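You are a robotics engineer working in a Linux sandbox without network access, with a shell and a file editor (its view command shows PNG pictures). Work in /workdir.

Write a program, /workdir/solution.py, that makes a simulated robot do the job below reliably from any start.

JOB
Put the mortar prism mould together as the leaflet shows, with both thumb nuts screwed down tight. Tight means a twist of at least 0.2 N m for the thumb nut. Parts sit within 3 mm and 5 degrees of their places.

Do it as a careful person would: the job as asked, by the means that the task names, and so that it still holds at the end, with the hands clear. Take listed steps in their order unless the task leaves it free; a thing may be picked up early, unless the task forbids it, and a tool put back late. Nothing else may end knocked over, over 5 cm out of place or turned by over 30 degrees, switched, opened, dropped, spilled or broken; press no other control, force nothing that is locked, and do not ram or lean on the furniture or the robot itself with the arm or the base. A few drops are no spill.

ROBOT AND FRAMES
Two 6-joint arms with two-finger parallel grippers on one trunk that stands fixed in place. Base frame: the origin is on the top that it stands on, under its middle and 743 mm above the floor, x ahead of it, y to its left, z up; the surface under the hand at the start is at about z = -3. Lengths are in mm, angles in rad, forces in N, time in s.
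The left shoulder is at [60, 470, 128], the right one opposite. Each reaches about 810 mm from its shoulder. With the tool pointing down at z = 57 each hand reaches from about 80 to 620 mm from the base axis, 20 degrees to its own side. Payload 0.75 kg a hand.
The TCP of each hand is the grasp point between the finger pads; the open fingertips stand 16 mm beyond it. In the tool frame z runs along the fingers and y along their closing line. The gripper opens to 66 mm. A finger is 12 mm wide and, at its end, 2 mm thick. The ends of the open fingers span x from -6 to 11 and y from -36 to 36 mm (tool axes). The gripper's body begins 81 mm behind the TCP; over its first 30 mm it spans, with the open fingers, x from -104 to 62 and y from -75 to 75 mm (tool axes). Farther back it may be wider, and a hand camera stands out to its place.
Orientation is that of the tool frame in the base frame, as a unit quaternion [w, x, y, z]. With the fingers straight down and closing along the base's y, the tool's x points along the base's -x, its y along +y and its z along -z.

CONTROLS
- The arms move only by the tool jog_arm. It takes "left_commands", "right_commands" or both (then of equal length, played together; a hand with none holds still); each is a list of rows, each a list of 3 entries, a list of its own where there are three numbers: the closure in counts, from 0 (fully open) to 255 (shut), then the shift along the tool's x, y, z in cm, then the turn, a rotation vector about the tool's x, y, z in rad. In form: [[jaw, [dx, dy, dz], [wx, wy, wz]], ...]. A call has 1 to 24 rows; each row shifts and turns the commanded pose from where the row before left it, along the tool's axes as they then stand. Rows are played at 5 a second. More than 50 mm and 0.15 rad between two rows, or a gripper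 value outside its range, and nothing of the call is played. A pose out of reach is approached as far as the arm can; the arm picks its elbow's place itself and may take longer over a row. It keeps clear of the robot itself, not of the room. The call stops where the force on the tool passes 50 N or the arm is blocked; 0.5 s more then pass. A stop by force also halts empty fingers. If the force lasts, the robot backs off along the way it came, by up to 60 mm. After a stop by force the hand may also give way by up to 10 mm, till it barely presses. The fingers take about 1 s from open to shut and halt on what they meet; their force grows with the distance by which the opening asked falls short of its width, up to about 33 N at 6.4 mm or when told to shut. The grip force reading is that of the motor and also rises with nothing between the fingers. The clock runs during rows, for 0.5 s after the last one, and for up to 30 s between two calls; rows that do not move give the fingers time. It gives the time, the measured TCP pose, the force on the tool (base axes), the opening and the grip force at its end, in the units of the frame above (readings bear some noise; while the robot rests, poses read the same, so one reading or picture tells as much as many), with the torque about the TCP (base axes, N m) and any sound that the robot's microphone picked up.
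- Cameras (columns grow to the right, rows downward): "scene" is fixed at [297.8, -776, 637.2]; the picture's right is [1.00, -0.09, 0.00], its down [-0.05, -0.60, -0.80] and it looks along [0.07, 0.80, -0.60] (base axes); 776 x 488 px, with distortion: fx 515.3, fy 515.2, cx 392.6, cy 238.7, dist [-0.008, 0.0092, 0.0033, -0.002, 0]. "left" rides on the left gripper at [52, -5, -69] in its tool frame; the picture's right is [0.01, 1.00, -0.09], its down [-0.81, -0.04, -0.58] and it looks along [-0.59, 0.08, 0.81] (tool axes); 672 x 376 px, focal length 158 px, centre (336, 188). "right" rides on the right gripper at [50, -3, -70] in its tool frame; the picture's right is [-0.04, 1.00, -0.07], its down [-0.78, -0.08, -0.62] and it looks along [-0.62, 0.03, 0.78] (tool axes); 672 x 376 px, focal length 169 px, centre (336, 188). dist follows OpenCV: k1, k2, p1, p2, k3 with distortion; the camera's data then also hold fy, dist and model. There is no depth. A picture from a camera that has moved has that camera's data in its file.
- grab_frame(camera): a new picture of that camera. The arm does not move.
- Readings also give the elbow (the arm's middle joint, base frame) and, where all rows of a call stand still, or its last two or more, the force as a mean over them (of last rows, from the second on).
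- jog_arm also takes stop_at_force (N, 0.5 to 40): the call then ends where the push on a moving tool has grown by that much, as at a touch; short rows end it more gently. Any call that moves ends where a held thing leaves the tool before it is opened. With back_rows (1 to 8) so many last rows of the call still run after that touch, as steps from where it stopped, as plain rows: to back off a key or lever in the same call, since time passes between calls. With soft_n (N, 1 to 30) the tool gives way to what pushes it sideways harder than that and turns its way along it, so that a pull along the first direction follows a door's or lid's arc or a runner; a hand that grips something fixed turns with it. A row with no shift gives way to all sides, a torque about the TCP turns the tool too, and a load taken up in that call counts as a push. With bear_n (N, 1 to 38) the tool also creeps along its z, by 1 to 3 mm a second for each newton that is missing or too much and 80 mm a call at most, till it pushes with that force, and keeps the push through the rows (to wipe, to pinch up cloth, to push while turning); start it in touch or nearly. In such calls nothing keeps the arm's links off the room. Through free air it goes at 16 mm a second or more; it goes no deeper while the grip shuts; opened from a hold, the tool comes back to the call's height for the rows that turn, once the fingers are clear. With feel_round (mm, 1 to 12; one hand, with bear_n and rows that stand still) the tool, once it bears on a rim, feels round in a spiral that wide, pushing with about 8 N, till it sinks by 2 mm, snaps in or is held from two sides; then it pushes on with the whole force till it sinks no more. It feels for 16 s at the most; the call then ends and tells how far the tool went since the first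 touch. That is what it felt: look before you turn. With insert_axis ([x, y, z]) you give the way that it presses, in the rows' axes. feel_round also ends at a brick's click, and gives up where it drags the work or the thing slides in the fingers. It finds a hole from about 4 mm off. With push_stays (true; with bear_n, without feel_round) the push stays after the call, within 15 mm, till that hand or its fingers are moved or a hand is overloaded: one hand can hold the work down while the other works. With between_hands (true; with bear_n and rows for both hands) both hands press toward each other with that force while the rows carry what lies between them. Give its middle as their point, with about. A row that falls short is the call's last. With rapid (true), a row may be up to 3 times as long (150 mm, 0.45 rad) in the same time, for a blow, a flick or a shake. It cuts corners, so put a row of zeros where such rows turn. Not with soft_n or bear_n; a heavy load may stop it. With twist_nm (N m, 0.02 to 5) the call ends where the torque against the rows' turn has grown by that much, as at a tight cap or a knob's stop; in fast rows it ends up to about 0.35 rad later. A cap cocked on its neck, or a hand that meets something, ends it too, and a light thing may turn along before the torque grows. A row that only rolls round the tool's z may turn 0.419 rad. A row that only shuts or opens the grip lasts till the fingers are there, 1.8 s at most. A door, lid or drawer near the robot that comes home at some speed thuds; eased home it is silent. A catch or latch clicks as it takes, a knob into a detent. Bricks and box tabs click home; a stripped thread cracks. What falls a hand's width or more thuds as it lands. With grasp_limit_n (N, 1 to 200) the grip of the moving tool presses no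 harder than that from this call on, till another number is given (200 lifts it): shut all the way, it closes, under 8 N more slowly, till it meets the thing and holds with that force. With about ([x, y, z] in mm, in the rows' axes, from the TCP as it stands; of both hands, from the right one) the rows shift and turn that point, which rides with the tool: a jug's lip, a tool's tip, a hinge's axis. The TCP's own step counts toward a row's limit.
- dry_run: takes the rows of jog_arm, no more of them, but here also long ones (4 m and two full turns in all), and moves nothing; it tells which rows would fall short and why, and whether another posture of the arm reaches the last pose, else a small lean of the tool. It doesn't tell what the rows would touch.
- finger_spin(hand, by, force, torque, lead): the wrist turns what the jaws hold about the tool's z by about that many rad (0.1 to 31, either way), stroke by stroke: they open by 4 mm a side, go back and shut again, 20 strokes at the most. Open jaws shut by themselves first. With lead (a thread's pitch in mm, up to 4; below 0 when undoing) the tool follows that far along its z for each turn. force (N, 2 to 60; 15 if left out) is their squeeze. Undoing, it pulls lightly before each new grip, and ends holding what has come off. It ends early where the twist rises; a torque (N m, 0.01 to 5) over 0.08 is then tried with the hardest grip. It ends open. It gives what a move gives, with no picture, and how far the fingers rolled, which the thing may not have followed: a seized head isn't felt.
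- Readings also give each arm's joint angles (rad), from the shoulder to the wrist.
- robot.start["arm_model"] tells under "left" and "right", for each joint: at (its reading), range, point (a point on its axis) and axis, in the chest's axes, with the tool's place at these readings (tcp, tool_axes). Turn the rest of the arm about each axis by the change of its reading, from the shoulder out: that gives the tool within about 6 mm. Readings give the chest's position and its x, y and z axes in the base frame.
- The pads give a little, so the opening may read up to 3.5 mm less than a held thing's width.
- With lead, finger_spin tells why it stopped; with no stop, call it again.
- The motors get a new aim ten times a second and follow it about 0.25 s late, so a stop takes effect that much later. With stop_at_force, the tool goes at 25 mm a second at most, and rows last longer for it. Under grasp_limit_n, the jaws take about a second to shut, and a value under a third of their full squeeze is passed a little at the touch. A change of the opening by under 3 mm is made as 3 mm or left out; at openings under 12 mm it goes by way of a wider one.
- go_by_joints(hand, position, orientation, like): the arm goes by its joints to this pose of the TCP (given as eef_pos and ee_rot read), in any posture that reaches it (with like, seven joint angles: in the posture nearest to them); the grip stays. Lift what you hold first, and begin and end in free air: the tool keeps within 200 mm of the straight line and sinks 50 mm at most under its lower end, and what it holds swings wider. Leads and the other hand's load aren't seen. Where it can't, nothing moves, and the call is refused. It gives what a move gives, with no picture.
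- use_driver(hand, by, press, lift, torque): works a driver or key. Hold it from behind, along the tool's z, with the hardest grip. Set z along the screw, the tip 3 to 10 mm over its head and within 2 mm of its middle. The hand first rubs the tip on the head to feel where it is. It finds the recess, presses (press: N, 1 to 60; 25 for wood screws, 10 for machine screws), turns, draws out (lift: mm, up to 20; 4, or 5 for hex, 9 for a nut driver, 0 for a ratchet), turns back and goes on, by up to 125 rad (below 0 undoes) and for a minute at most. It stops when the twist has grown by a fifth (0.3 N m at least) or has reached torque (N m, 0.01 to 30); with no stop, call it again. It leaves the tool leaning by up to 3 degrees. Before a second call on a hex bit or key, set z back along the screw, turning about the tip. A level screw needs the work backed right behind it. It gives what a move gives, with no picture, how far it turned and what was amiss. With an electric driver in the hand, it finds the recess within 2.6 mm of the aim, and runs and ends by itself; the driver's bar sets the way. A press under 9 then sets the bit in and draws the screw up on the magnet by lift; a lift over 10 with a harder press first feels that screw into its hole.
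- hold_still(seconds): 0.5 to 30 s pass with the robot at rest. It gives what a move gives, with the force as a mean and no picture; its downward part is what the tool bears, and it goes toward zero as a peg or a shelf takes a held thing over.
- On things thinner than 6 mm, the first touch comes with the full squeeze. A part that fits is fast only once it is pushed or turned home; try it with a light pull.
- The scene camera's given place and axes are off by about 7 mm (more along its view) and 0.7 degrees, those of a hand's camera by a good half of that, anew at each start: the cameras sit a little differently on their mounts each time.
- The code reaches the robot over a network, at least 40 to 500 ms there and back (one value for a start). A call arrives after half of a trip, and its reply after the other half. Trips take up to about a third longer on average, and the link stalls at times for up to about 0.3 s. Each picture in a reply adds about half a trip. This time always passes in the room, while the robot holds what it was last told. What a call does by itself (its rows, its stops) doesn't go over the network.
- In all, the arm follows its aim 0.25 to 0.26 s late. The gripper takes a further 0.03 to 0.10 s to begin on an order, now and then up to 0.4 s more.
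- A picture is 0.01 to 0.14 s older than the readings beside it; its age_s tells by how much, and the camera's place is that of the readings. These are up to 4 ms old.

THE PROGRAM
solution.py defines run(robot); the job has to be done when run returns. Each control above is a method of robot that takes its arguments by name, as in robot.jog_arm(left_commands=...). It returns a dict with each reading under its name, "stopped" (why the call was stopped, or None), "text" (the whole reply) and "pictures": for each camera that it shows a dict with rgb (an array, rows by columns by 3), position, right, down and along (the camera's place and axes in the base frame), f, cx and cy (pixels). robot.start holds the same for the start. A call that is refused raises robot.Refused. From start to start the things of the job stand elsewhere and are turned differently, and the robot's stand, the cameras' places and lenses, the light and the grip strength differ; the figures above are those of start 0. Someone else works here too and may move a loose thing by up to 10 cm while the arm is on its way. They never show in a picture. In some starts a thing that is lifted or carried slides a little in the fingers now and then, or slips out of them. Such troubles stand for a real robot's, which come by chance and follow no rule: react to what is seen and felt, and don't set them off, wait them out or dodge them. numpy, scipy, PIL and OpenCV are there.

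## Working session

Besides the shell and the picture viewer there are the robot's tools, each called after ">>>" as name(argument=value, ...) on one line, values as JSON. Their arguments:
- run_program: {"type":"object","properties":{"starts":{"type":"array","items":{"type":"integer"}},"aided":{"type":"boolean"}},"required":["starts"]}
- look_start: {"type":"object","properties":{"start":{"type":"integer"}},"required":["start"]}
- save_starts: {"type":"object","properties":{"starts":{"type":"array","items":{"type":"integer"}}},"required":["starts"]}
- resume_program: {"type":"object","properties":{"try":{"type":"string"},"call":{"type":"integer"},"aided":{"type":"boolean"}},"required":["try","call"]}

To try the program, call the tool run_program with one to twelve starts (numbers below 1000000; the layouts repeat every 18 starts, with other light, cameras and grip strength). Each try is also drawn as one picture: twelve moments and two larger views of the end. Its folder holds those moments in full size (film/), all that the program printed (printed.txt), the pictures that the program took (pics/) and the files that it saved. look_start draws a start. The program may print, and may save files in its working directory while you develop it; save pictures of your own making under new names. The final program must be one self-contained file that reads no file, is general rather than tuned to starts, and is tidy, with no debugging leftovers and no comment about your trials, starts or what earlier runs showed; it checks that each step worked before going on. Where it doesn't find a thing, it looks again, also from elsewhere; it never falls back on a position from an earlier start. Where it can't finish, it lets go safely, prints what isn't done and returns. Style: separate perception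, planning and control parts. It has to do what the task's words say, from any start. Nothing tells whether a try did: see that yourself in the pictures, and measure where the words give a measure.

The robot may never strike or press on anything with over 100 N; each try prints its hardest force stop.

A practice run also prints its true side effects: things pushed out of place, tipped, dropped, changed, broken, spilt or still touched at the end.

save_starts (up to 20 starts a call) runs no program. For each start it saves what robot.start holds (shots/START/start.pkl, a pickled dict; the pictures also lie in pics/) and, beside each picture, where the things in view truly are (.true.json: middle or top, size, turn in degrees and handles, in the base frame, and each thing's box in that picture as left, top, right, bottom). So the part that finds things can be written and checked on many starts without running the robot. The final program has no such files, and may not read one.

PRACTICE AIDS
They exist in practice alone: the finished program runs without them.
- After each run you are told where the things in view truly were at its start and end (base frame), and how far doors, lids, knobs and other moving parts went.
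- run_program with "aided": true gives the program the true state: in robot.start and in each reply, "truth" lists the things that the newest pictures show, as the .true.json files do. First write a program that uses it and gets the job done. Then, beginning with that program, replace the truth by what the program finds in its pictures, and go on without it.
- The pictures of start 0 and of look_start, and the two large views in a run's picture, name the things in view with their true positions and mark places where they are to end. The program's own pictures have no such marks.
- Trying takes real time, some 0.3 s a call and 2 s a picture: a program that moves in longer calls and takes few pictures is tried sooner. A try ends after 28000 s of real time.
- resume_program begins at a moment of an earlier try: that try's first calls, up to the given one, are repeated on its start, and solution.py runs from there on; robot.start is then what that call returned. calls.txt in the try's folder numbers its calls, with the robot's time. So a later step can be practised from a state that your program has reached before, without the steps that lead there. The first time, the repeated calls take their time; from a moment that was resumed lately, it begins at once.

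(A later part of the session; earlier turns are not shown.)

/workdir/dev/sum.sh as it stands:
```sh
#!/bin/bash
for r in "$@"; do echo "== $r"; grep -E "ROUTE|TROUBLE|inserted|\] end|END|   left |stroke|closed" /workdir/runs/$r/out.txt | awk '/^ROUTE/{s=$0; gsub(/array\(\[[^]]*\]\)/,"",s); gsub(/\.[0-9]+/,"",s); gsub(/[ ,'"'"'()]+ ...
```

>>> run_program(starts=[57,36,37,38,40,41], aided=true)

```text
start 57: the program ran to its end; ended at 1488 s after 1145 calls; force stops 0; side effects: none; picture: runs/024_start57/film.png
truly, at the start (base frame, mm): mould base middle [370.0, 0.0, 17.0], turned 169.0 degrees; end plate middle [352.0, -238.0, 21.0], turned -96.0 degrees; end plate middle [347.0, -408.0, 21.0], turned 132.0 degrees; mould divider middle [313.0, 348.0, 30.0], turned 3.0 degrees; mould divider middle [315.0, 300.0, 30.0], turned 3.0 degrees; mould divider middle [318.0, 252.0, 30.0], turned 3.0 degrees; mould divider middle [320.0, 203.0, 30.0], turned 3.0 degrees; thumb nut middle [501.0, 276.0, 18.0], turned -27.0 degrees; thumb nut middle [539.0, 382.0, 13.0], turned -109.0 degrees; leaflet middle [689.0, 110.0, 129.0], turned -82.0 degrees
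truly, at the end (base frame, mm): mould base middle [370.0, 0.0, 17.0], turned 169.0 degrees; end plate middle [475.0, -21.0, 36.0], turned -11.0 degrees; end plate middle [264.0, 20.0, 36.0], turned 169.0 degrees; mould divider middle [364.0, -26.0, 36.0], turned 169.0 degrees; mould divider middle [355.0, -78.0, 36.0], turned 169.0 degrees; mould divider middle [384.0, 77.0, 36.0], turned 169.0 degrees; mould divider middle [374.0, 26.0, 36.0], turned 169.0 degrees; thumb nut middle [485.0, -23.0, 48.0], turned 35.0 degrees; thumb nut middle [256.0, 22.0, 48.0], turned 131.0 degrees
Trouble: the thumb nut isn't where it was.
Trouble: no hand can bring a end plate to its place.
Trouble: no hand can bring a end plate to its place.
Trouble: no hand can bring a end plate to its place.
Trouble: no hand can bring a end plate to its place.
END True []

start 36: the program ran to its end; ended at 1138 s after 972 calls; force stops 0; side effects: none; picture: runs/024_start36/film.png
truly, at the start (base frame, mm): mould base middle [349.0, 54.0, 13.0], turned -178.0 degrees; end plate middle [373.0, -175.0, 16.0], turned -91.0 degrees; end plate middle [384.0, -351.0, 16.0], turned 61.0 degrees; mould divider middle [294.0, 315.0, 25.0], turned 5.0 degrees; mould divider middle [298.0, 271.0, 25.0], turned 5.0 degrees; mould divider middle [301.0, 228.0, 25.0], turned 5.0 degrees; mould divider middle [305.0, 184.0, 25.0], turned 5.0 degrees; thumb nut middle [250.0, 405.0, 10.0], turned 94.0 degrees; thumb nut middle [290.0, 362.0, 14.0], turned 89.0 degrees; leaflet middle [689.0, -99.0, 140.0], turned -84.0 degrees
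truly, at the end (base frame, mm): mould base middle [349.0, 54.0, 13.0], turned -178.0 degrees; end plate middle [251.0, 51.0, 30.0], turned -178.0 degrees; end plate middle [446.0, 58.0, 30.0], turned 2.0 degrees; mould divider middle [346.0, 126.0, 30.0], turned 2.0 degrees; mould divider middle [347.0, 78.0, 30.0], turned -178.0 degrees; mould divider middle [349.0, 31.0, 30.0], turned -178.0 degrees; mould divider middle [351.0, -17.0, 30.0], turned -178.0 degrees; thumb nut middle [454.0, 58.0, 41.0], turned 9.0 degrees; thumb nut middle [243.0, 51.0, 41.0], turned -12.0 degrees
Trouble: the end plate isn't where it was.
Trouble: the thumb nut didn't stay where it was put.
END True []

start 37: the program ran to its end; ended at 1670 s after 1487 calls; force stops 0; side effects: none; picture: runs/024_start37/film.png
truly, at the start (base frame, mm): mould base middle [365.0, -118.0, 8.0], turned -176.0 degrees; end plate middle [279.0, -360.0, 12.0], turned 82.0 degrees; end plate middle [238.0, -498.0, 12.0], turned 177.0 degrees; mould divider middle [264.0, 204.0, 22.0], turned -3.0 degrees; mould divider middle [273.0, 157.0, 22.0], turned -3.0 degrees; mould divider middle [259.0, 109.0, 22.0], turned -3.0 degrees; mould divider middle [257.0, 61.0, 22.0], turned -3.0 degrees; thumb nut middle [533.0, 73.0, 5.0], turned -16.0 degrees; thumb nut middle [278.0, 19.0, 11.0], turned -117.0 degrees; leaflet middle [646.0, -167.0, 115.0], turned -95.0 degrees
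truly, at the end (base frame, mm): mould base middle [366.0, -118.0, 8.0], turned -176.0 degrees; end plate middle [472.0, -111.0, 27.0], turned 4.0 degrees; end plate middle [259.0, -126.0, 27.0], turned -176.0 degrees; mould divider middle [359.0, -41.0, 27.0], turned -176.0 degrees; mould divider middle [367.0, -145.0, 27.0], turned 4.0 degrees; mould divider middle [363.0, -93.0, 27.0], turned -176.0 degrees; mould divider middle [371.0, -197.0, 27.0], turned -176.0 degrees; thumb nut middle [250.0, -127.0, 39.0], turned -137.0 degrees; thumb nut middle [481.0, -110.0, 39.0], turned 62.0 degrees
Trouble: the divider doesn't go into its place.
Trouble: the divider doesn't go into its place.
Trouble: the divider doesn't go into its place.
END True []

start 38: the program ran to its end; ended at 1064 s after 897 calls; force stops 0; side effects: none; picture: runs/024_start38/film.png
truly, at the start (base frame, mm): mould base middle [275.0, 34.0, 10.0], turned 8.0 degrees; end plate middle [334.0, -202.0, 14.0], turned -111.0 degrees; end plate middle [263.0, -392.0, 14.0], turned -159.0 degrees; mould divider middle [279.0, 339.0, 23.0], turned 2.0 degrees; mould divider middle [281.0, 293.0, 23.0], turned 2.0 degrees; mould divider middle [283.0, 248.0, 23.0], turned 2.0 degrees; mould divider middle [284.0, 203.0, 23.0], turned 2.0 degrees; thumb nut middle [479.0, 46.0, 7.0], turned 170.0 degrees; thumb nut middle [488.0, 188.0, 7.0], turned -116.0 degrees; leaflet middle [649.0, 74.0, 129.0], turned -88.0 degrees
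truly, at the end (base frame, mm): mould base middle [275.0, 34.0, 10.0], turned 8.0 degrees; end plate middle [375.0, 48.0, 28.0], turned 8.0 degrees; end plate middle [174.0, 20.0, 28.0], turned -172.0 degrees; mould divider middle [264.0, 108.0, 28.0], turned 8.0 degrees; mould divider middle [271.0, 59.0, 28.0], turned -172.0 degrees; mould divider middle [278.0, 10.0, 28.0], turned -172.0 degrees; mould divider middle [284.0, -39.0, 28.0], turned -172.0 degrees; thumb nut middle [383.0, 50.0, 39.0], turned 36.0 degrees; thumb nut middle [166.0, 19.0, 39.0], turned -151.0 degrees
Trouble: the end plate isn't where it was.
END True []

start 40: the program ran to its end; ended at 1537 s after 983 calls; force stops 0; side effects: none; picture: runs/024_start40/film.png
truly, at the start (base frame, mm): mould base middle [228.0, 39.0, 7.0], turned -173.0 degrees; end plate middle [378.0, -326.0, 10.0], turned -45.0 degrees; end plate middle [402.0, -203.0, 10.0], turned -108.0 degrees; mould divider middle [302.0, 395.0, 19.0], turned 5.0 degrees; mould divider middle [306.0, 353.0, 19.0], turned 5.0 degrees; mould divider middle [310.0, 310.0, 19.0], turned 5.0 degrees; mould divider middle [313.0, 268.0, 19.0], turned 5.0 degrees; thumb nut middle [475.0, 157.0, 3.0], turned -69.0 degrees; thumb nut middle [516.0, 356.0, 3.0], turned -50.0 degrees; leaflet middle [684.0, 193.0, 117.0], turned -82.0 degrees
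truly, at the end (base frame, mm): mould base middle [228.0, 39.0, 7.0], turned -173.0 degrees; end plate middle [323.0, 50.0, 23.0], turned 7.0 degrees; end plate middle [133.0, 27.0, 23.0], turned -173.0 degrees; mould divider middle [225.0, 62.0, 23.0], turned 7.0 degrees; mould divider middle [220.0, 108.0, 23.0], turned 7.0 degrees; mould divider middle [236.0, -31.0, 23.0], turned -173.0 degrees; mould divider middle [231.0, 15.0, 23.0], turned -173.0 degrees; thumb nut middle [331.0, 51.0, 34.0], turned 118.0 degrees; thumb nut middle [126.0, 26.0, 34.0], turned -111.0 degrees
Trouble: the end plate didn't stay where it was put.
Trouble: the thumb nut isn't where it was.
Trouble: the divider didn't stay where it was put.
END True []

start 41: the program ran to its end; ended at 1029 s after 898 calls; force stops 0; side effects: none; picture: runs/024_start41/film.png
truly, at the start (base frame, mm): mould base middle [243.0, -6.0, 11.0], turned 85.0 degrees; end plate middle [392.0, -238.0, 15.0], turned -17.0 degrees; end plate middle [150.0, -265.0, 15.0], turned -21.0 degrees; mould divider middle [327.0, 367.0, 25.0], turned -5.0 degrees; mould divider middle [323.0, 319.0, 25.0], turned -5.0 degrees; mould divider middle [319.0, 271.0, 25.0], turned -5.0 degrees; mould divider middle [315.0, 223.0, 25.0], turned -5.0 degrees; thumb nut middle [423.0, 28.0, 8.0], turned 95.0 degrees; thumb nut middle [546.0, 419.0, 7.0], turned -149.0 degrees; leaflet middle [592.0, -122.0, 123.0], turned -98.0 degrees
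truly, at the end (base frame, mm): mould base middle [243.0, -6.0, 11.0], turned 85.0 degrees; end plate middle [253.0, 101.0, 30.0], turned 84.0 degrees; end plate middle [233.0, -113.0, 30.0], turned -95.0 degrees; mould divider middle [165.0, 2.0, 30.0], turned -95.0 degrees; mould divider middle [217.0, -3.0, 30.0], turned -95.0 degrees; mould divider middle [321.0, -13.0, 30.0], turned 85.0 degrees; mould divider middle [269.0, -8.0, 30.0], turned 85.0 degrees; thumb nut middle [232.0, -122.0, 42.0], turned -47.0 degrees; thumb nut middle [254.0, 110.0, 42.0], turned 85.0 degrees
END True []
```

```bash
cd /workdir/dev; ./sum.sh 024_start57 024_start36 024_start37 024_start40 | cut -c1-260
```

```text
== 024_start57

end plate 73 [ 363 -416 26] [ right 1 0 ]: in0.5 L0.87
end plate 125 [ 361 -222 23 ] [ right 1 20 ]: in0.8 L0.89
thumb nut 175 [547 384 8 ] [ left -60 left 0 ]: in0.4 L0.59
thumb nut 217 [125 93 23] [ left 0 ]: in7.1 S5.7/t1.0 L0.83
thumb nut 398 [509 275 8 ] [ left -90 right -45 right 20 ]: <TROUBLE 400 the thumb nut isn't where it was> <TROUBLE 415 no hand can bring a end plate to its place> <TROUBLE 427 no hand can bring a end plate to its place> <TROUBLE 439 no hand can bring a end pl
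thumb nut 463 [568 326 11] [ left -52 right 20 ]: in1.9 L0.69
thumb nut 510 [116 -40 23] [ right 20 ]: in7.6 S1.6/t12.6 L0.82
divider 900 [318 256 25] [ left 0 10 ]: in1.3 L0.65
divider 958 [320 207 25 ] [ left 0 20 ]: in0.0 L0.71
divider 1016 [318 348 27] [ left 0 20 ]: in0.7 L0.69
divider 1075 [315 305 26] [ left 0 30 ]: in0.4 L0.88 <END True [] 1145 1487.9 real 1624>
== 024_start36

end plate 45 [ 371 -165 10] [ right 0 20 ]: in1.3 L0.88
end plate 91 [ 377 -363 10] [ right 1 30 ]: <TROUBLE 93 the end plate isn't where it was>
end plate 106 [ 466 -343 10] [ right 1 30 ]: in0.9 L0.91
thumb nut 167 [290 363 9] [ left -60 left 0 ]: in-0.8 L0.78
thumb nut 211 [181 129 16] [ left 0 ]: in6.2 S5.7/t0.4 L0.86
thumb nut 404 [250 407 3] [ left -60 left 0 ]: in1.2 L0.39 <TROUBLE 458 the thumb nut didn't stay where it was put>
thumb nut 470 [172 126 16] [ left 0 ]: in7.8 S5.7/t0.5 L0.72
divider 709 [295 316 20] [ left 0 10 ]: in-0.1 L0.85
divider 759 [298 272 20] [ left 0 10 ]: in-0.2 L0.85
divider 814 [301 228 20] [ left 0 10 ]: E3.25 NOT25.5 in-0.7 L0.84
divider 899 [305 184 20] [ left 0 20 ]: in-1.1 L0.82 <END True [] 972 1138.0 real 1244>
== 024_start37

end plate 44 [ 252 -501 11] [ right 1 10 ]: in0.5 L0.83
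end plate 93 [ 281 -374 11] [ right 1 20 ]: in-0.4 L0.87
thumb nut 141 [540 71 3] [ left -60 right 0 ]: in-2.1 L0.66
thumb nut 190 [135 -72 17] [ right 0 ]: in9.5 S5.7/t0.5 L0.81
thumb nut 434 [282 17 11] [ right -110 right -45 right 0 ]: in-3.2 L0.69
thumb nut 479 [ 307 -444 3] [ right -45 right 0 ]: in1.0 L0.61
thumb nut 522 [ 348 -177 31 ] [ right 0 ]: in8.8 S5.7/t0.3 L0.76
divider 783 [261 60 19] [ right 0 10 ]: E-3.25 E15.25 E15.75 NOT37.8 <TROUBLE 835 the divider doesn't go into its place> E15.75 E15.25 in-46.3 L0.64
divider 872 [ 130 -166. 11] [ right 0 10 ]: E17.5 E17.5 E16.5 E15.75 NOT32.9 <TROUBLE 909 the divider doesn't go into its place> E9.5 in-69.1 L0.63
divider 962 [ 272 -407 11] [ right 0 10 ]: E-15.0 E17.25 E2.75 NOT31.4 <TROUBLE 1005 the divider doesn't go into its place> in-2.6 L0.61
divider 1043 [ 110 -258 11] [ right 0 10 ]: in-0.5 L0.63
divider 1098 [269 204 20] [ left 0 30 ]: in-0.2 L0.89
divider 1170 [278 156 20] [ left 0 10 right 0 10 ]: in0.5 L0.65
divider 1216 [143 -3 11] [ right 0 10 ]: E-3.25 E5.25 NOT30.9 E10.75 NOT25.2 in-3.0 L0.70
divider 1332 [263 108 19] [ left 0 10 right 0 10 ]: in0.4 L0.65
divider 1387 [143 -4 11] [ right 0 10 ]: E-4.0 E6.0 NOT35.1 in-1.5 L0.68 <END True [] 1487 1669.5 real 1783>
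== 024_start40

end plate 45 [ 404 -191 13] [ right 1 10 ]: in1.7 L0.07 <TROUBLE 92 the end plate didn't stay where it was put>
end plate 149 [ 371 -318 13] [ right 1 10 ]: in-0.2 L0.91
thumb nut 200 [476 159 -3] [ left -60 left 0 ]: <TROUBLE 205 the thumb nut isn't where it was>
thumb nut 221 [514 362 -1] [ left -45 left 0 ]: in-0.5 L0.74
thumb nut 263 [192 92 23] [ left 0 ]: in5.3 S4.2/t0.1 L0.82
thumb nut 468 [487 222 -3] [ left 60 left 0 ]: in-2.1 L0.83
thumb nut 520 [195 94 24] [ left 0 ]: in5.7 S5.7/t0.7 L0.77
divider 692 [302 357 13] [ left 0 10 ]: in-0.4 L0.00 <TROUBLE 745 the divider didn't stay where it was put>
divider 773 [297 401 12] [ left 0 10 ]: in-0.7 L0.77
divider 828 [310 272 13] [ left 0 10 ]: in0.7 L0.83
divider 885 [305 315 12] [ left 0 10 ]: E9.5 NOT27.6 in-0.5 L0.85 <END True [] 983 1537.1 real 1539>
```

```bash
cd /workdir/dev; cat t4.py mv.py; grep -n "def end_marks" -A42 src/35_search.py src/30_view.py | cut -d- -f3- ; grep -E "\] (end|load)|ROUTE|TROUBLE" ../runs/024_start37/out.txt | sed -n '/ROUTE divider 783/,/ROUTE divider 1043/p' | cut -c1-120
```

```text
exec(open('lib.py').read())
import re
rows=[]
for run in sys.argv[1:]:
    st,log=load(run)
    txt=open('../runs/%s/out.txt'%run).read()
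    for a in map(int,re.findall(r'ROUTE divider.*?\nDELIVER divider (\d+)',txt,re.S)):
        ims=[]; job=restore(run,a); m=job.arm.model; m.forget_drift()
        for j in range(a-1,min(a+220,len(log))):
            n,k,r=log[j]
            if n=='grab_frame':
                if k['camera']=='scene': break
                side=k['camera']; q=log[j-1][2]
                if q[side+'_gripper_width']>14: break
                p=np.array(q[side+'_eef_pos']); t=min([t for t in q['truth'] if 'divider' in t['name']],key=lambda t:norm(p-t['centre']))
                pic=r['pictures'][side]; c=carry(inverse(m.tool(m.read(q))),t['centre'])
                im=cv2.resize(np.ascontiguousarray(pic['rgb'][256:376,296:376,::-1]),None,fx=1.3,fy=1.3,interpolation=cv2.INTER_CUBIC)
                cv2.putText(im,'%d t%d'%(j+1,t['tilt']),(2,12),0,.45,(0,0,255),1); cv2.putText(im,'%.0f %.0f'%(c[0],c[2]),(2,150),0,.45,(255,0,0),1); ims.append(im)
        rows+=ims+[im*0]
    del log
rows+=[im*0]*(-len(rows)%16)
cv2.imwrite('/tmp/a.png',np.vstack([np.hstack(rows[i:i+16]) for i in range(0,len(rows),16)]))
import sys,glob,cv2,numpy as np
R='/workdir/runs/'+sys.argv[1]+'/'
ims=[cv2.imread(glob.glob(R+'v%03d*'%int(i))[0]) for i in sys.argv[2:]]
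if len(ims)>1:
    ims+=[ims[0]*0]*(len(ims)%2); im=cv2.resize(np.vstack([np.hstack(ims[i:i+2]) for i in range(0,len(ims),2)]),None,fx=.7,fy=.7,interpolation=cv2.INTER_AREA)
else: im=ims[0]
cv2.imwrite('/tmp/a.png',im)
src/35_search.py:75:def end_marks(view, size, poses):
    """How well the picture bears out the end of a held divider's top, for poses that put it ever further out.

    The top is plain up to its end, and there differs from what is beside it and beyond it.
    """
    points = size * np.array([(-np.sign(poses[0][0, 0]) * DIVIDER_X, y, WALL_HEIGHT) for y in (-8, 0, 8)])
    pixels = np.array([view.project(carry(where, points)) for where in view.frames()[1] @ poses])
    step, colours = 1.2 * unit(pixels[-1, 1] - pixels[0, 1]), np.log(cv2.blur(view.light, (3, 1)) + 0.02)
    inner, outer = (cv2.remap(colours, (pixels + way * step).astype(np.float32), None, cv2.INTER_LINEAR) for way in (-1, 1))
    across = np.linalg.norm(outer - inner, axis=2)[:, 1]
    beside, beyond = (np.linalg.norm(np.diff(row, axis=1), axis=2).min(1) for row in (inner, outer))
    before = np.r_[np.zeros(12), np.maximum.accumulate(across)[:-12]]
    return np.array([2, 1, -0.5, -2]) @ [contrast / (contrast + 0.3) for contrast in (across, beside, beyond, before)]


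def ranked(poses, marks_of, middle):
    """The poses by their marks, with no more than a few at one place."""
    poses = poses[np.argsort(-marks_of(poses))]
    cells, counts = map(tuple, np.round((poses @ np.r_[middle, 1])[:, :2] / 25)), defaultdict(itertools.count)
    return poses[[next(counts[cell]) < 5 for cell in cells]]


def best_variants(poses, variants, marks_of):
    """For each pose, the best of these changes to it."""
    changed = poses[:, None] @ np.array(variants)
    return changed[np.arange(len(poses)), marks_of(changed.reshape(-1, 4, 4)).reshape(-1, len(variants)).argmax(1)]


def nuts_about(views, size, spot):
    """Poses of a nut that has one end at this spot, shaken into line with the pictures."""
    views = [view for view in views if view.lookup(view.clear, view.pixels(spot)) and norm(view.tool()[:3, 3] - spot) < 430]
    marks_of, random, middle = partial(nut_marks, views, size), np.random.default_rng(0), shift(z=size * NUT_TOP / 2)
    ways = [turn(), turn(y=math.pi)] + [turn(z=yaw * DEG) @ turn(y=85 * DEG) for yaw in range(0, 360, 20)]
    poses = best_variants(shift(*spot) @ np.array(ways),
                          [shift(0, y, -z * size) for y in (-5, 0, 5) for z in (2, 10, 34, 40, 46)], marks_of)
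    for reach in (3.0, 2.5, 1.5):
        shakes = reach * random.normal(0, [1, 1, 1, 0.04, 0.04, 0], (40, 6))
        poses = best_variants(poses, [turn()] + [middle @ twist(six) @ inverse(middle) for six in shakes], marks_of)
    return poses


ROUTE divider 783 [261.43  60.44  19.49] [('right', (0, 10), array([ 376., -198.,    4.]))]
  [067] end -3.25
  [068] load 0.49 [-0.0 0.2 -0.0 | 0.01 -0.00 0.20] 10.1
  [069] end 15.25
  [070] load 0.37 [0.0 -0.3 0.0 | 0.01 0.00 -0.44] 10.1
  [072] load 0.36 [0.0 -0.0 0.0 | 0.02 0.00 0.03] 10.1
  [074] end 15.75
TROUBLE 835 the divider doesn't go into its place
  [079] end 15.75
  [080] load 0.32 [-0.0 -0.0 -0.0 | 0.01 -0.00 1.25] 10.1
  [081] end 15.25
  [082] load 0.27 [-0.0 0.1 -0.0 | 0.01 -0.00 -0.47] 10.1
ROUTE divider 872 [ 130.34 -166.     11.13] [('right', (0, 10), array([ 375., -198.,    4.]))]
  [085] end 17.5
  [086] load 0.41 [0.0 0.4 0.0 | 0.02 0.00 0.31] 10.1
  [087] end 17.5
  [088] load 0.30 [-0.0 -0.3 -0.0 | 0.04 -0.00 -0.07] 10.1
  [090] end 16.5
  [091] load 0.27 [-0.0 -0.3 -0.0 | 0.07 -0.00 -0.06] 10.1
  [093] end 15.75
TROUBLE 909 the divider doesn't go into its place
  [098] end 9.5
  [099] load 0.24 [0.0 0.4 0.0 | -0.07 0.00 -0.89] 10.1
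  [100] load 0.15 [0.0 0.7 0.0 | -0.13 0.00 -1.55] 10.1
ROUTE divider 962 [ 272.3  -407.94   11.13] [('right', (0, 10), array([ 375., -198.,    4.]))]
  [103] load 0.41 [-0.0 -0.2 -0.0 | -0.03 -0.00 0.34] 10.1
  [104] end -15.0
  [105] load 0.33 [-0.0 0.7 -0.0 | 0.11 -0.00 -0.99] 10.1
  [107] end 17.25
  [108] load 0.51 [0.0 -1.1 0.0 | -0.10 0.00 0.60] 10.3
  [110] end 0.0
  [111] end 2.75
TROUBLE 1005 the divider doesn't go into its place
  [116] load 0.65 [-0.0 -0.3 -0.0 | -0.04 -0.00 0.05] 10.1
  [117] load 0.65 [-0.0 0.0 -0.0 | -0.02 -0.00 0.02] 10.1
ROUTE divider 1043 [ 110.28 -258.48   11.13] [('right', (0, 10), array([ 375., -198.,    4.]))]
```

```bash
cd /workdir/dev; python3 t4.py 024_start37; cp /tmp/a.png /tmp/b.png; python3 mv.py 024_start37 67 69 85 87
```

```text
Traceback (most recent call last):
  File "/workdir/dev/t4.py", line 14, in <module>
    if q[side+'_gripper_width']>14: break
       ~^^^^^^^^^^^^^^^^^^^^^^^
KeyError: 'right_gripper_width'
```

View /tmp/a.png

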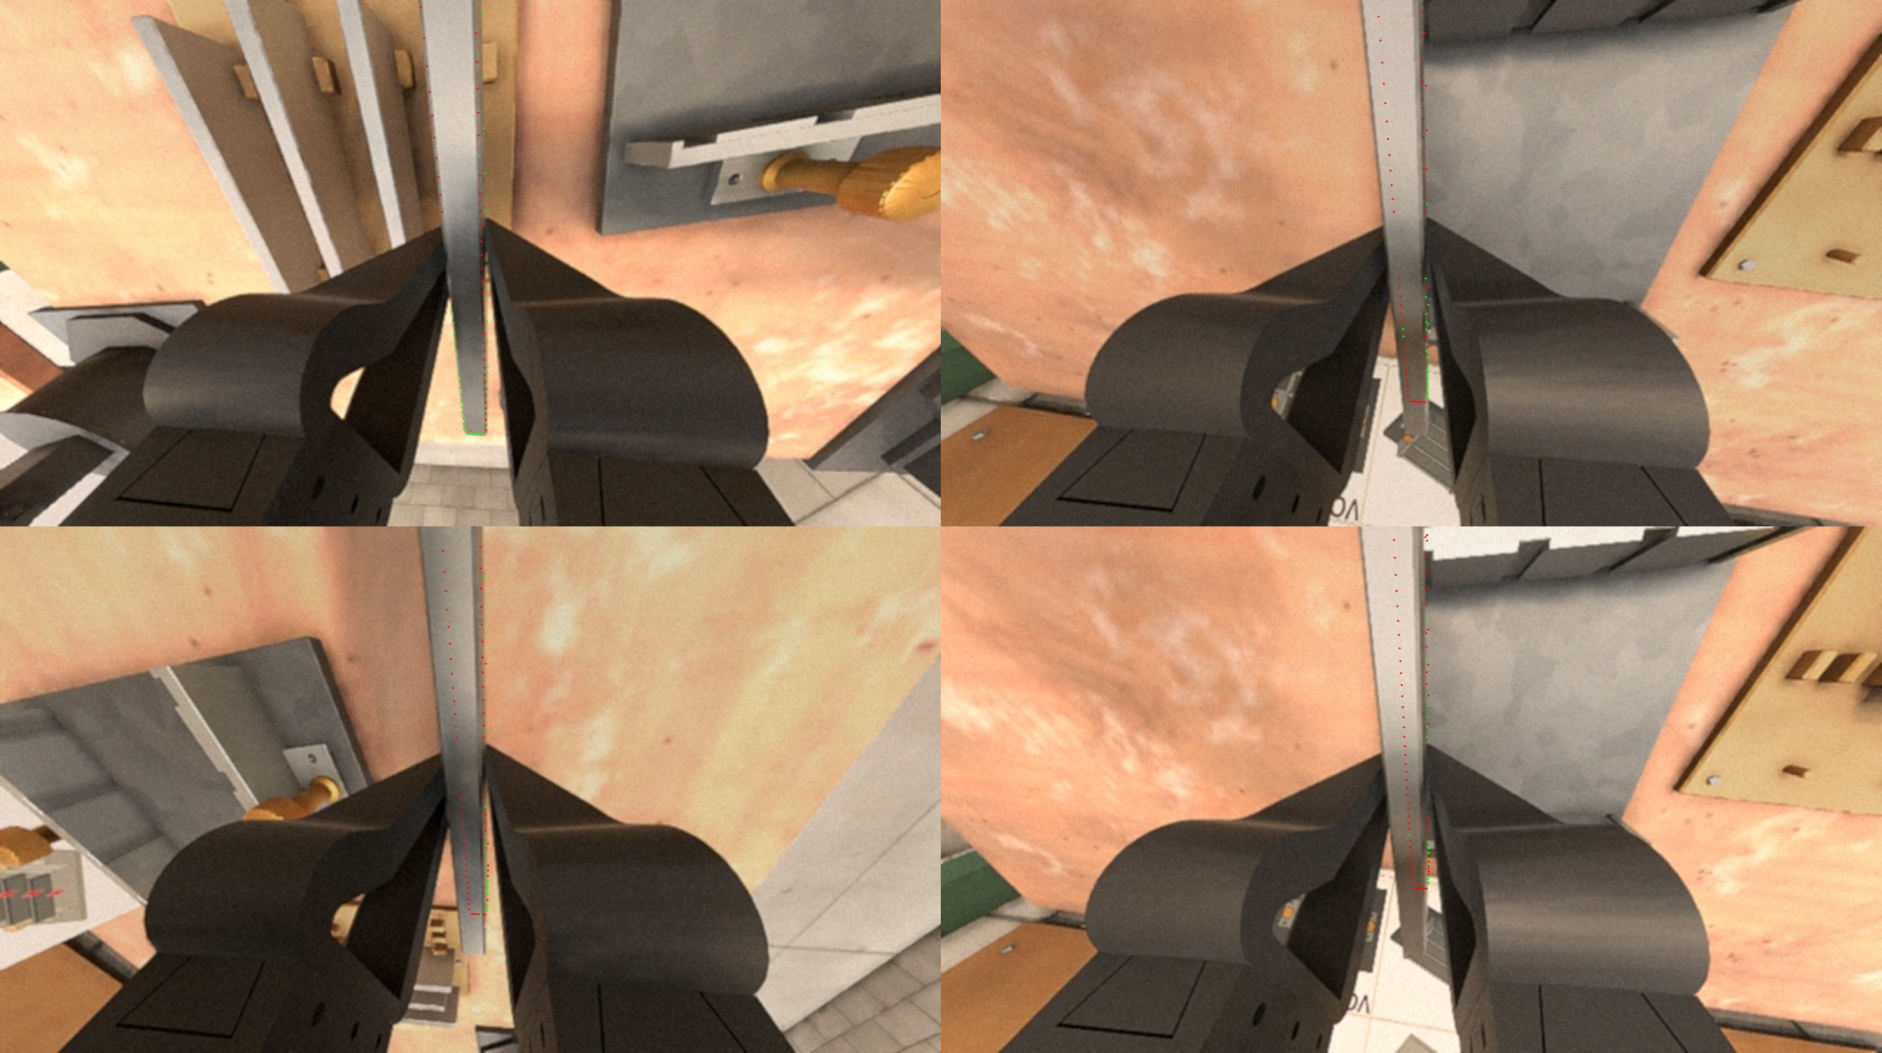

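View /tmp/b.png

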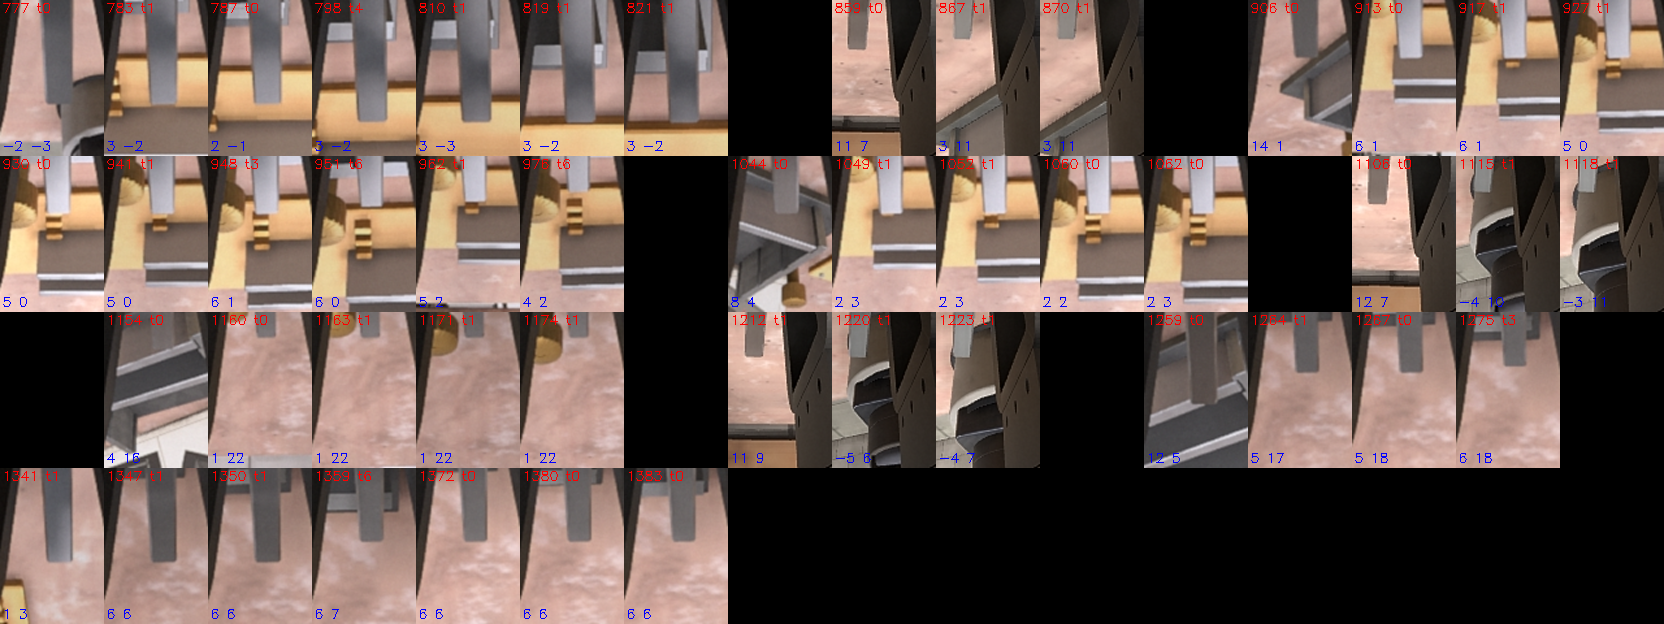

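```bash
cd /workdir/dev; cat lib.py; grep -vE "nudge|ins h|swung|turn " ../runs/024_start57/out.txt | sed -n '/TROUBLE 400/,/ROUTE thumb nut 463/p' | cut -c1-190 | head -70
```

```text
import glob, pickle, sys, os
_src = ''.join(open(f).read() for f in sorted(glob.glob('/workdir/dev/src/*.py')))
exec(compile(_src, '/tmp/_lib.py', 'exec')); open('/tmp/_lib.py', 'w').write(_src)
np.set_printoptions(suppress=True, linewidth=220, precision=1)
_h = open('/workdir/dev/devhooks.py').read().replace("open('out.txt', 'w')", "sys.stdout"); exec(_h)
def load(run): return pickle.load(open('/workdir/runs/' + run + '/log.pkl', 'rb'))
class Replay:
    Refused = KeyError
    def __init__(s, run): s.start, s.log = load(run); s.n = 0; s.last = s.start
    def __getattr__(s, name):
        def call(**k):
            if name == 'grab_frame':
                while s.log[s.n][0] != name: s.n += 1
            elif s.log[s.n][0] != name: return s.last
            s.last = s.log[s.n][2]; s.n += 1; return s.last
        return call
def restore(run, n, robot=None):
    class U(pickle.Unpickler):
        def persistent_load(s, k): return robot if k == 'robot' else SHAPES[k[6:]] if k.startswith('shape:') else globals()[k]
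    return U(open('/workdir/runs/%s/job_%04d.pkl' % (run, n), 'rb')).load()
def views_in(job, log, a, b):
    out = []
    for i in range(a, min(b, len(log))):
        n, k, r = log[i]
        if n == 'grab_frame' and k['camera'] != 'scene':
            side = k['camera']; m = job.arms[side].model; m.forget_drift(0.5)
            op = next(log[j][2][side + '_gripper_width'] for j in range(i, -1, -1) if side + '_gripper_width' in log[j][2])
            v = View(m, r['pictures'][side], op); v.n = i + 1; out.append(v)
    return out
def sheet(views, parts, crop=None, z=2):
    ims = [draw(v, parts, z=z) for v in views]
    if crop: ims = [im[crop[1] * z:crop[3] * z, crop[0] * z:crop[2] * z] for im in ims]
    ims += [ims[0] * 0] * (len(ims) % 2 * (len(ims) > 1))
    im = np.vstack([np.hstack(ims[i:i + 2]) for i in range(0, len(ims), 2)])
    f = min(1, 1800 / im.shape[1]); cv2.imwrite('/tmp/a.png', cv2.resize(im, None, fx=f, fy=f, interpolation=cv2.INTER_AREA))
TROUBLE 400 the thumb nut isn't where it was
   truth differs 11 mould base [370.0, 0.0, 17.0] 169.0 0
   truth differs 13 end plate [476.0, -20.0, 36.0] -11.0 0
   truth differs 65 thumb nut [563.0, 319.0, 13.0] 2.0 86
     review base None [379.75   2.46   9.93] 0.54 [-0.1 5.2 0.1 | 0.03 -0.02 -0.23]
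     review end plate 0 [476.15 -15.97  31.27] 0.38 [0.4 -0.1 0.0 | 0.04 -0.03 -0.38]
     review end plate 1 [283.18  20.95  31.29] 0.71 [-0.3 -0.0 0.0 | 0.06 -0.02 0.91]
     review divider None [325.46 247.52  26.93] 0.47 [1.8 -3.4 0.2 | 0.02 -0.02 0.03]
     review divider None [325.19 295.99  27.5 ] 0.46 [4.0 -3.7 0.4 | 0.03 0.01 -0.01]
     review thumb nut None [516.76 272.95   8.73] 0.12 [-1.1 -0.0 -0.1 | -0.00 -0.00 -1.84]
     review divider None [325.42 198.54  26.19] 0.46 [-0.7 -3.2 -0.6 | -0.01 0.09 0.05]
   search False ['end plate', 'divider'] 26 [('d', 0.78, [321.0, 257.0, 27.0]), ('d', 0.78, [321.0, 257.0, 27.0]), ('d', 0.7, [318.0, 306.0, 27.0])]
     new divider [320.75 257.05  27.43] lean 0 novelty 1.00 0.73
     new divider [317.73 305.74  27.16] lean 0 novelty 1.00 0.70
     new divider [323.17 208.6   26.09] lean 0 novelty 1.00 0.68
   search True ['end plate'] 12 [('e', 0.7, [371.0, 110.0, 31.0]), ('e', 0.58, [437.0, 110.0, 45.0]), ('e', 0.57, [441.0, 98.0, 32.0])]
     new end plate [441.26  97.98  32.13] lean 133 novelty 0.58 0.57
   search True ['thumb nut'] 29 [('t', 0.79, [568.0, 327.0, 9.0]), ('t', 0.79, [568.0, 327.0, 9.0]), ('t', 0.33, [563.0, 307.0, 14.0])]
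     new thumb nut [568.29 326.85   9.03] lean 86 novelty 1.00 0.72
     review base None [373.69   1.07   9.93] 0.67 [-6.1 -1.4 0.0 | 0.03 -0.01 0.60]
     review end plate 1 [277.33  18.41  31.29] 0.74 [-0.2 -0.3 0.1 | 0.09 0.01 -0.12]
     review divider None [318.27 256.34  26.94] 0.85 [-2.5 -0.7 -0.5 | -0.02 -0.01 0.07]
     review divider None [315.   305.63  26.41] 0.79 [-2.7 -0.1 -0.7 | -0.11 0.11 -0.01]
     review divider None [320.79 207.29  26.16] 0.79 [-2.4 -1.3 0.1 | -0.07 -0.19 0.16]
     review end plate None [440.86  95.85  32.52] 0.63 [-0.4 -2.1 0.4 | -0.63 -0.27 0.39]
     review thumb nut None [567.65 326.61  10.84] 0.83 [-0.6 -0.2 1.8 | -0.19 0.01 0.46]
  [044] around
  [045] around
  [046] around
  [047] around
SAVED 415 t=616 real 654
TROUBLE 415 no hand can bring a end plate to its place
   truth differs 115 end plate [476.0, -20.0, 36.0] -11.0 0
     review base None [372.71   0.56   9.94] 0.82 [-1.0 -0.5 0.0 | 0.06 0.01 -0.39]
     review end plate 1 [276.54  18.46  31.33] 0.73 [-0.1 -0.4 0.1 | 0.11 0.01 0.11]
     review divider None [318.22 256.68  26.46] 0.87 [-0.1 0.3 -0.5 | -0.05 -0.16 -0.26]
     review divider None [315.3  305.99  26.19] 0.79 [0.3 0.4 -0.2 | -0.06 -0.04 -0.14]
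     review divider None [320.85 207.71  26.4 ] 0.82 [0.1 0.4 0.2 | -0.03 -0.20 -0.14]
     review end plate None [440.97  93.06  31.84] 0.58 [0.1 -2.8 -0.7 | 0.10 0.40 -0.21]
     review thumb nut None [567.66 325.11  11.76] 0.80 [0.0 -1.5 0.9 | -1.96 0.17 -0.92]
  [048] around
  [049] around
  [050] around
  [051] around
SAVED 427 t=649 real 675
TROUBLE 427 no hand can bring a end plate to its place
   truth differs 112 end plate [476.0, -20.0, 36.0] -11.0 0
     review base None [372.77   0.84   9.94] 0.80 [0.1 0.3 -0.0 | 0.04 0.00 -0.03]
     review end plate 1 [276.67  18.81  31.33] 0.72 [-0.0 -0.4 0.0 | 0.07 0.00 0.16]
     review divider None [318.22 256.47  26.18] 0.85 [-0.0 -0.2 -0.3 | -0.05 -0.13 0.19]
     review divider None [320.89 207.58  26.29] 0.82 [0.0 -0.1 -0.1 | 0.04 -0.20 0.01]
     review end plate None [441.42  91.25  31.52] 0.58 [0.5 -1.8 -0.3 | 0.32 0.29 0.19]
     review thumb nut None [567.91 325.86  11.8 ] 0.83 [0.3 0.8 0.0 | 0.60 -0.05 0.23]
  [052] around
  [053] around
  [054] around
  [055] around
SAVED 439 t=676 real 693
TROUBLE 439 no hand can bring a end plate to its place
   truth differs 110 end plate [476.0, -20.0, 36.0] -11.0 0
     review base None [372.99   0.81   9.93] 0.80 [0.2 -0.0 -0.0 | 0.03 -0.01 0.00]
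     review end plate 1 [276.93  18.76  31.32] 0.73 [0.0 -0.4 0.0 | 0.06 0.00 0.07]
     review divider None [318.43 256.48  26.19] 0.85 [0.2 0.0 0.0 | -0.08 -0.10 0.00]
     review divider None [320.77 207.56  25.92] 0.84 [-0.1 -0.0 -0.4 | -0.00 -0.07 -0.12]
     review end plate None [442.04  89.76  31.44] 0.58 [0.6 -1.5 -0.1 | 0.26 -0.55 0.95]
     review thumb nut None [568.28 326.14  11.84] 0.82 [0.4 0.3 0.0 | 1.05 -0.09 0.32]
  [056] around
  [057] around
  [058] around
  [059] around
```

```bash
cd /workdir/dev; grep -vE "nudge|ins h|swung|turn " ../runs/024_start40/out.txt | grep -B8 -A22 -E "TROUBLE (92|745)" | cut -c1-190
```

```text
DELIVER end plate 63 [('right', (1, 10), array([121.,  27.,  -1.]))]
  [003] load 0.80 [0.1 -0.1 -0.0 | 0.15 0.02 0.12] 10.1
  [004] bearings 0.79 [0.2 -0.2 0.0 | -0.01 -0.01 -0.06] [-0.4 0.1 2.4 | -0.42 -0.57 -0.10]
  [005] load 0.80 [-0.0 0.0 -0.0 | -0.09 0.03 0.00] 10.1
  [006] bearings 0.80 [0.3 -0.0 0.0 | -0.01 -0.00 -0.05] [-0.3 0.1 2.7 | -0.32 -0.64 -0.07]
   inserted 1.7
  [007] bearings 0.82 [-0.1 0.2 0.0 | -0.01 -0.00 -0.07] [-0.1 -0.0 2.2 | -0.32 -0.57 -0.05]
   left 0.07 [0.0 0.0 0.0 | 0.00 0.00 0.00] ([133.0, 27.0, 23.0], -173.0, 0)
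TROUBLE 92 the end plate didn't stay where it was put
   truth differs 49 end plate [133.0, 27.0, 23.0] -173.0 0
     review base None [225.66  40.48  -0.37] 0.83 [0.3 0.5 0.1 | -0.06 -0.01 0.16]
     review divider None [309.9  270.68  12.74] 0.80 [-0.6 -1.2 -0.4 | 0.01 0.05 -1.21]
     review end plate None [85.85  0.93  4.22] 0.15 [-0.1 0.9 0.2 | 0.00 -0.01 -1.63]
     review thumb nut None [476.64 161.    -2.84] 0.88 [1.9 0.4 0.3 | -0.00 -0.00 1.66]
   search False ['end plate'] 6 [('e', 0.92, [140.0, 30.0, 20.0]), ('e', 0.92, [140.0, 30.0, 19.0]), ('e', 0.53, [135.0, 77.0, 19.0])]
     new end plate [140.37  30.11  18.54] lean 0 novelty 0.83 0.89
     review base None [225.68  40.26  -0.28] 0.83 [0.0 -0.2 0.1 | -0.05 -0.01 0.04]
     review divider None [307.31 313.82  12.36] 0.85 [0.8 -1.0 -0.6 | -0.00 0.13 -0.58]
     review divider None [309.69 270.75  12.68] 0.83 [-0.2 0.1 -0.1 | 0.01 -0.01 0.06]
     review thumb nut None [476.81 160.99  -2.87] 0.88 [0.2 -0.0 0.3 | 0.00 0.00 0.16]
     review end plate 0 [85.96  0.24  4.08] 0.14 [0.0 0.2 0.0 | -0.01 -0.00 -1.21]
  [008] around
  [009] around
  [010] around
  [011] around
     review base None [225.4   40.47  -0.13] 0.82 [-0.3 0.2 0.1 | -0.05 -0.02 0.01]
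     review divider None [306.22 315.07  12.52] 0.89 [-1.1 1.2 0.2 | -0.06 0.10 0.66]
     review divider None [310.39 272.14  12.82] 0.89 [0.7 1.4 0.1 | -0.09 0.14 1.21]
     review divider None [302.14 358.33  11.97] 0.91 [-0.3 0.4 -0.6 | -0.00 0.08 -0.08]
     review divider None [298.04 401.7   11.31] 0.77 [-0.3 0.7 -0.7 | -0.01 -0.07 -0.02]
     review end plate None [ 369.76 -316.6    14.27] 0.65 [0.7 1.3 -0.7 | -0.12 0.11 0.05]
--
  [086] bearings 0.72 [0.3 0.2 0.0 | 0.00 -0.00 0.24] [0.1 -0.1 0.7 | 0.13 0.26 0.08]
  [087] load 0.54 [-0.0 0.0 -0.0 | 0.00 -0.00 0.01] 8.9
  [088] bearings 0.67 [0.1 0.1 0.0 | 0.00 -0.01 0.04] [0.0 -0.0 0.8 | 0.13 0.30 0.04]
  [089] end -0.0
  [090] end -0.0
   inserted -0.4
  [091] bearings 0.75 [0.2 -0.1 0.0 | 0.00 -0.00 0.06] [0.0 0.1 0.8 | 0.10 0.29 0.04]
   left 0.00 [0.0 0.0 0.0 | 0.00 0.00 0.00] ([220.0, 108.0, 23.0], 7.0, 0)
TROUBLE 745 the divider didn't stay where it was put
   truth differs 187 mould divider [220.0, 108.0, 23.0] 7.0 0
     review base None [225.85  39.68   0.57] 0.80 [1.0 -1.0 0.0 | 0.02 -0.01 -0.27]
     review divider None [306.15 315.91  12.41] 0.86 [-1.3 1.3 -0.7 | -0.13 -0.07 -0.40]
     review divider None [310.47 272.79  12.72] 0.85 [2.0 0.1 0.3 | -0.09 -0.07 -0.61]
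     review divider None [ -2.17 -71.42   4.09] 0.13 [-2.2 -0.9 0.0 | 0.01 -0.00 0.09]
     review divider None [297.76 400.69  12.75] 0.81 [-1.1 -0.2 -0.3 | 0.13 0.17 0.46]
     review end plate 1 [310.42  50.43  19.42] 0.86 [0.6 0.2 0.0 | -0.00 0.10 -0.23]
     review thumb nut 0 [121.88  26.64  29.55] 0.87 [-0.2 0.2 -0.5 | 0.31 -0.17 -0.00]
     review end plate 0 [140.62  28.95  19.3 ] 0.84 [-0.0 0.1 0.1 | 0.03 -0.12 0.27]
     review thumb nut 1 [329.46  52.89  29.41] 0.87 [0.4 0.1 -4.9 | 0.10 -0.75 0.01]
   search False ['divider'] 8 [('d', 0.89, [216.0, 110.0, 19.0]), ('d', 0.88, [216.0, 110.0, 18.0]), ('d', 0.66, [241.0, 113.0, 18.0])]
     new divider [216.2  109.91  18.63] lean 1 novelty 0.77 0.90
     review base None [225.88  39.72   0.58] 0.80 [0.0 0.0 0.0 | 0.01 -0.01 -0.00]
     review divider None [306.29 316.15  12.11] 0.86 [0.1 0.2 -0.3 | -0.13 -0.11 -0.06]
     review divider None [310.51 272.74  12.74] 0.85 [0.0 -0.0 0.0 | -0.09 -0.06 0.00]
     review divider None [297.87 400.86  12.56] 0.81 [0.1 0.2 -0.2 | 0.13 0.16 -0.03]
     review end plate 1 [310.44  50.46  19.44] 0.86 [0.7 0.1 0.0 | 0.00 0.10 -0.24]
     review thumb nut 0 [121.95  26.63  29.44] 0.86 [-0.0 0.1 -0.1 | 0.21 -0.05 -0.00]
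     review end plate 0 [140.67  29.01  19.27] 0.84 [-0.1 0.1 0.1 | 0.04 -0.12 0.02]
     review thumb nut 1 [329.39  52.9   29.41] 0.87 [0.1 0.0 -0.0 | -0.02 -0.14 0.00]
     review divider 0 [ -0.54 -70.56   4.08] 0.12 [-0.5 -0.1 0.0 | 0.07 -0.00 0.01]
  [092] around
```

```bash
cd /workdir/runs; for r in 01[4-9]* 02*; do n=$(grep -c "^ROUTE" $r/out.txt 2>/dev/null); [ "$n" -gt 0 ] 2>/dev/null && echo "$r P$(grep -c '^ROUTE end' $r/out.txt) N$(grep -c '^ROUTE thumb' $r/out.txt) D$(grep -c '^ROUTE div' $r/out.txt) $(grep -E 'TROUBLE.*(slipped|arm was)' $r/out.txt | cut -c8-110 | tr '\n' ';')"; done; grep -h -E "^   #" 02[234]*/out.txt | sed 's/#[0-9]*//' | cut -c1-200 | sort | uniq -c | sort -rn | head
```

```text
016_start2 P7 N2 D0  328 the left arm was stopped: stopped in row 2 (left hand): the held thing left the tool; the commande;
016_start7 P5 N7 D0  238 the right arm was stopped: stopped in row 4 (right hand): the held thing left the tool; the comman; 529 the left arm was stopped: stopped in row 5 (left hand): the held thing left the tool; the commande;
017_start2 P2 N5 D5 
017_start7 P3 N3 D0  253 the left arm was stopped in row 1 (left hand): the held thing left the tool; the commanded pose is; 436 the left arm was stopped in row 2 (left hand): the arm was blocked (hand on something outside); th; 518 the left arm was stopped in row 4 (left hand): the arm was blocked (hand on something outside); th; 603 the left arm was stopped in row 4 (left hand): the arm was blocked (hand on something outside); th; 646 the left arm was stopped in row 4 (left hand): the arm was blocked (hand on something outside); th;
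019_start2 P0 N0 D1 
020_start2 P0 N0 D1 
021_start2 P0 N0 D1 
022_start2 P2 N5 D14  1234 the left arm was stopped in row 1 (left hand): the force on the tool passed its limit at 51 N (th; 2010 the left arm was stopped in row 5 (left hand): the force on the tool passed its limit at 50 N (th;
022_start3 P3 N6 D5 
022_start7 P2 N4 D11 
022_start9 P3 N5 D0  63 the right arm was stopped in row 6 (right hand): the held thing left the tool; the commanded pose i;
023_start30 P2 N6 D9 
023_start31 P2 N6 D6  170 the right arm was stopped in row 1 (right hand): the held thing left the tool; the commanded pose ;
023_start39 P2 N5 D2 
023_start42 P4 N4 D5  134 the right arm was stopped in row 5 (right hand): the held thing left the tool; the commanded pose ;
023_start43 P3 N4 D4 
023_start46 P2 N4 D4 
024_start36 P3 N4 D4 
024_start37 P2 N5 D9 
024_start38 P3 N5 D4 
024_start40 P2 N5 D4 
024_start41 P2 N4 D4 
024_start57 P2 N5 D4 
    679     jog_arm None ['stops so far: 1, the hardest at 51 N']
    537     jog_arm None ['stops so far: 2, the hardest at 51 N']
      1     jog_arm stopped in row 6 (right hand): the held thing left the tool; the commanded pose is now the measured one ['stopped in row 6 (right hand): the held thing left the tool; the commanded pose is
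      1     jog_arm stopped in row 5 (right hand): the held thing left the tool; the commanded pose is now the measured one ['stopped in row 5 (right hand): the held thing left the tool; the commanded pose is
      1     jog_arm stopped in row 5 (left hand): the force on the tool passed its limit at 50 N (the readings are from after the stop); the commanded pose is now the measured one ['stops so far: 2, the harde
      1     jog_arm stopped in row 1 (right hand): the held thing left the tool; the commanded pose is now the measured one ['stopped in row 1 (right hand): the held thing left the tool; the commanded pose is
      1     jog_arm stopped in row 1 (left hand): the force on the tool passed its limit at 51 N (the readings are from after the stop); the commanded pose is now the measured one ['stops so far: 1, the harde
```

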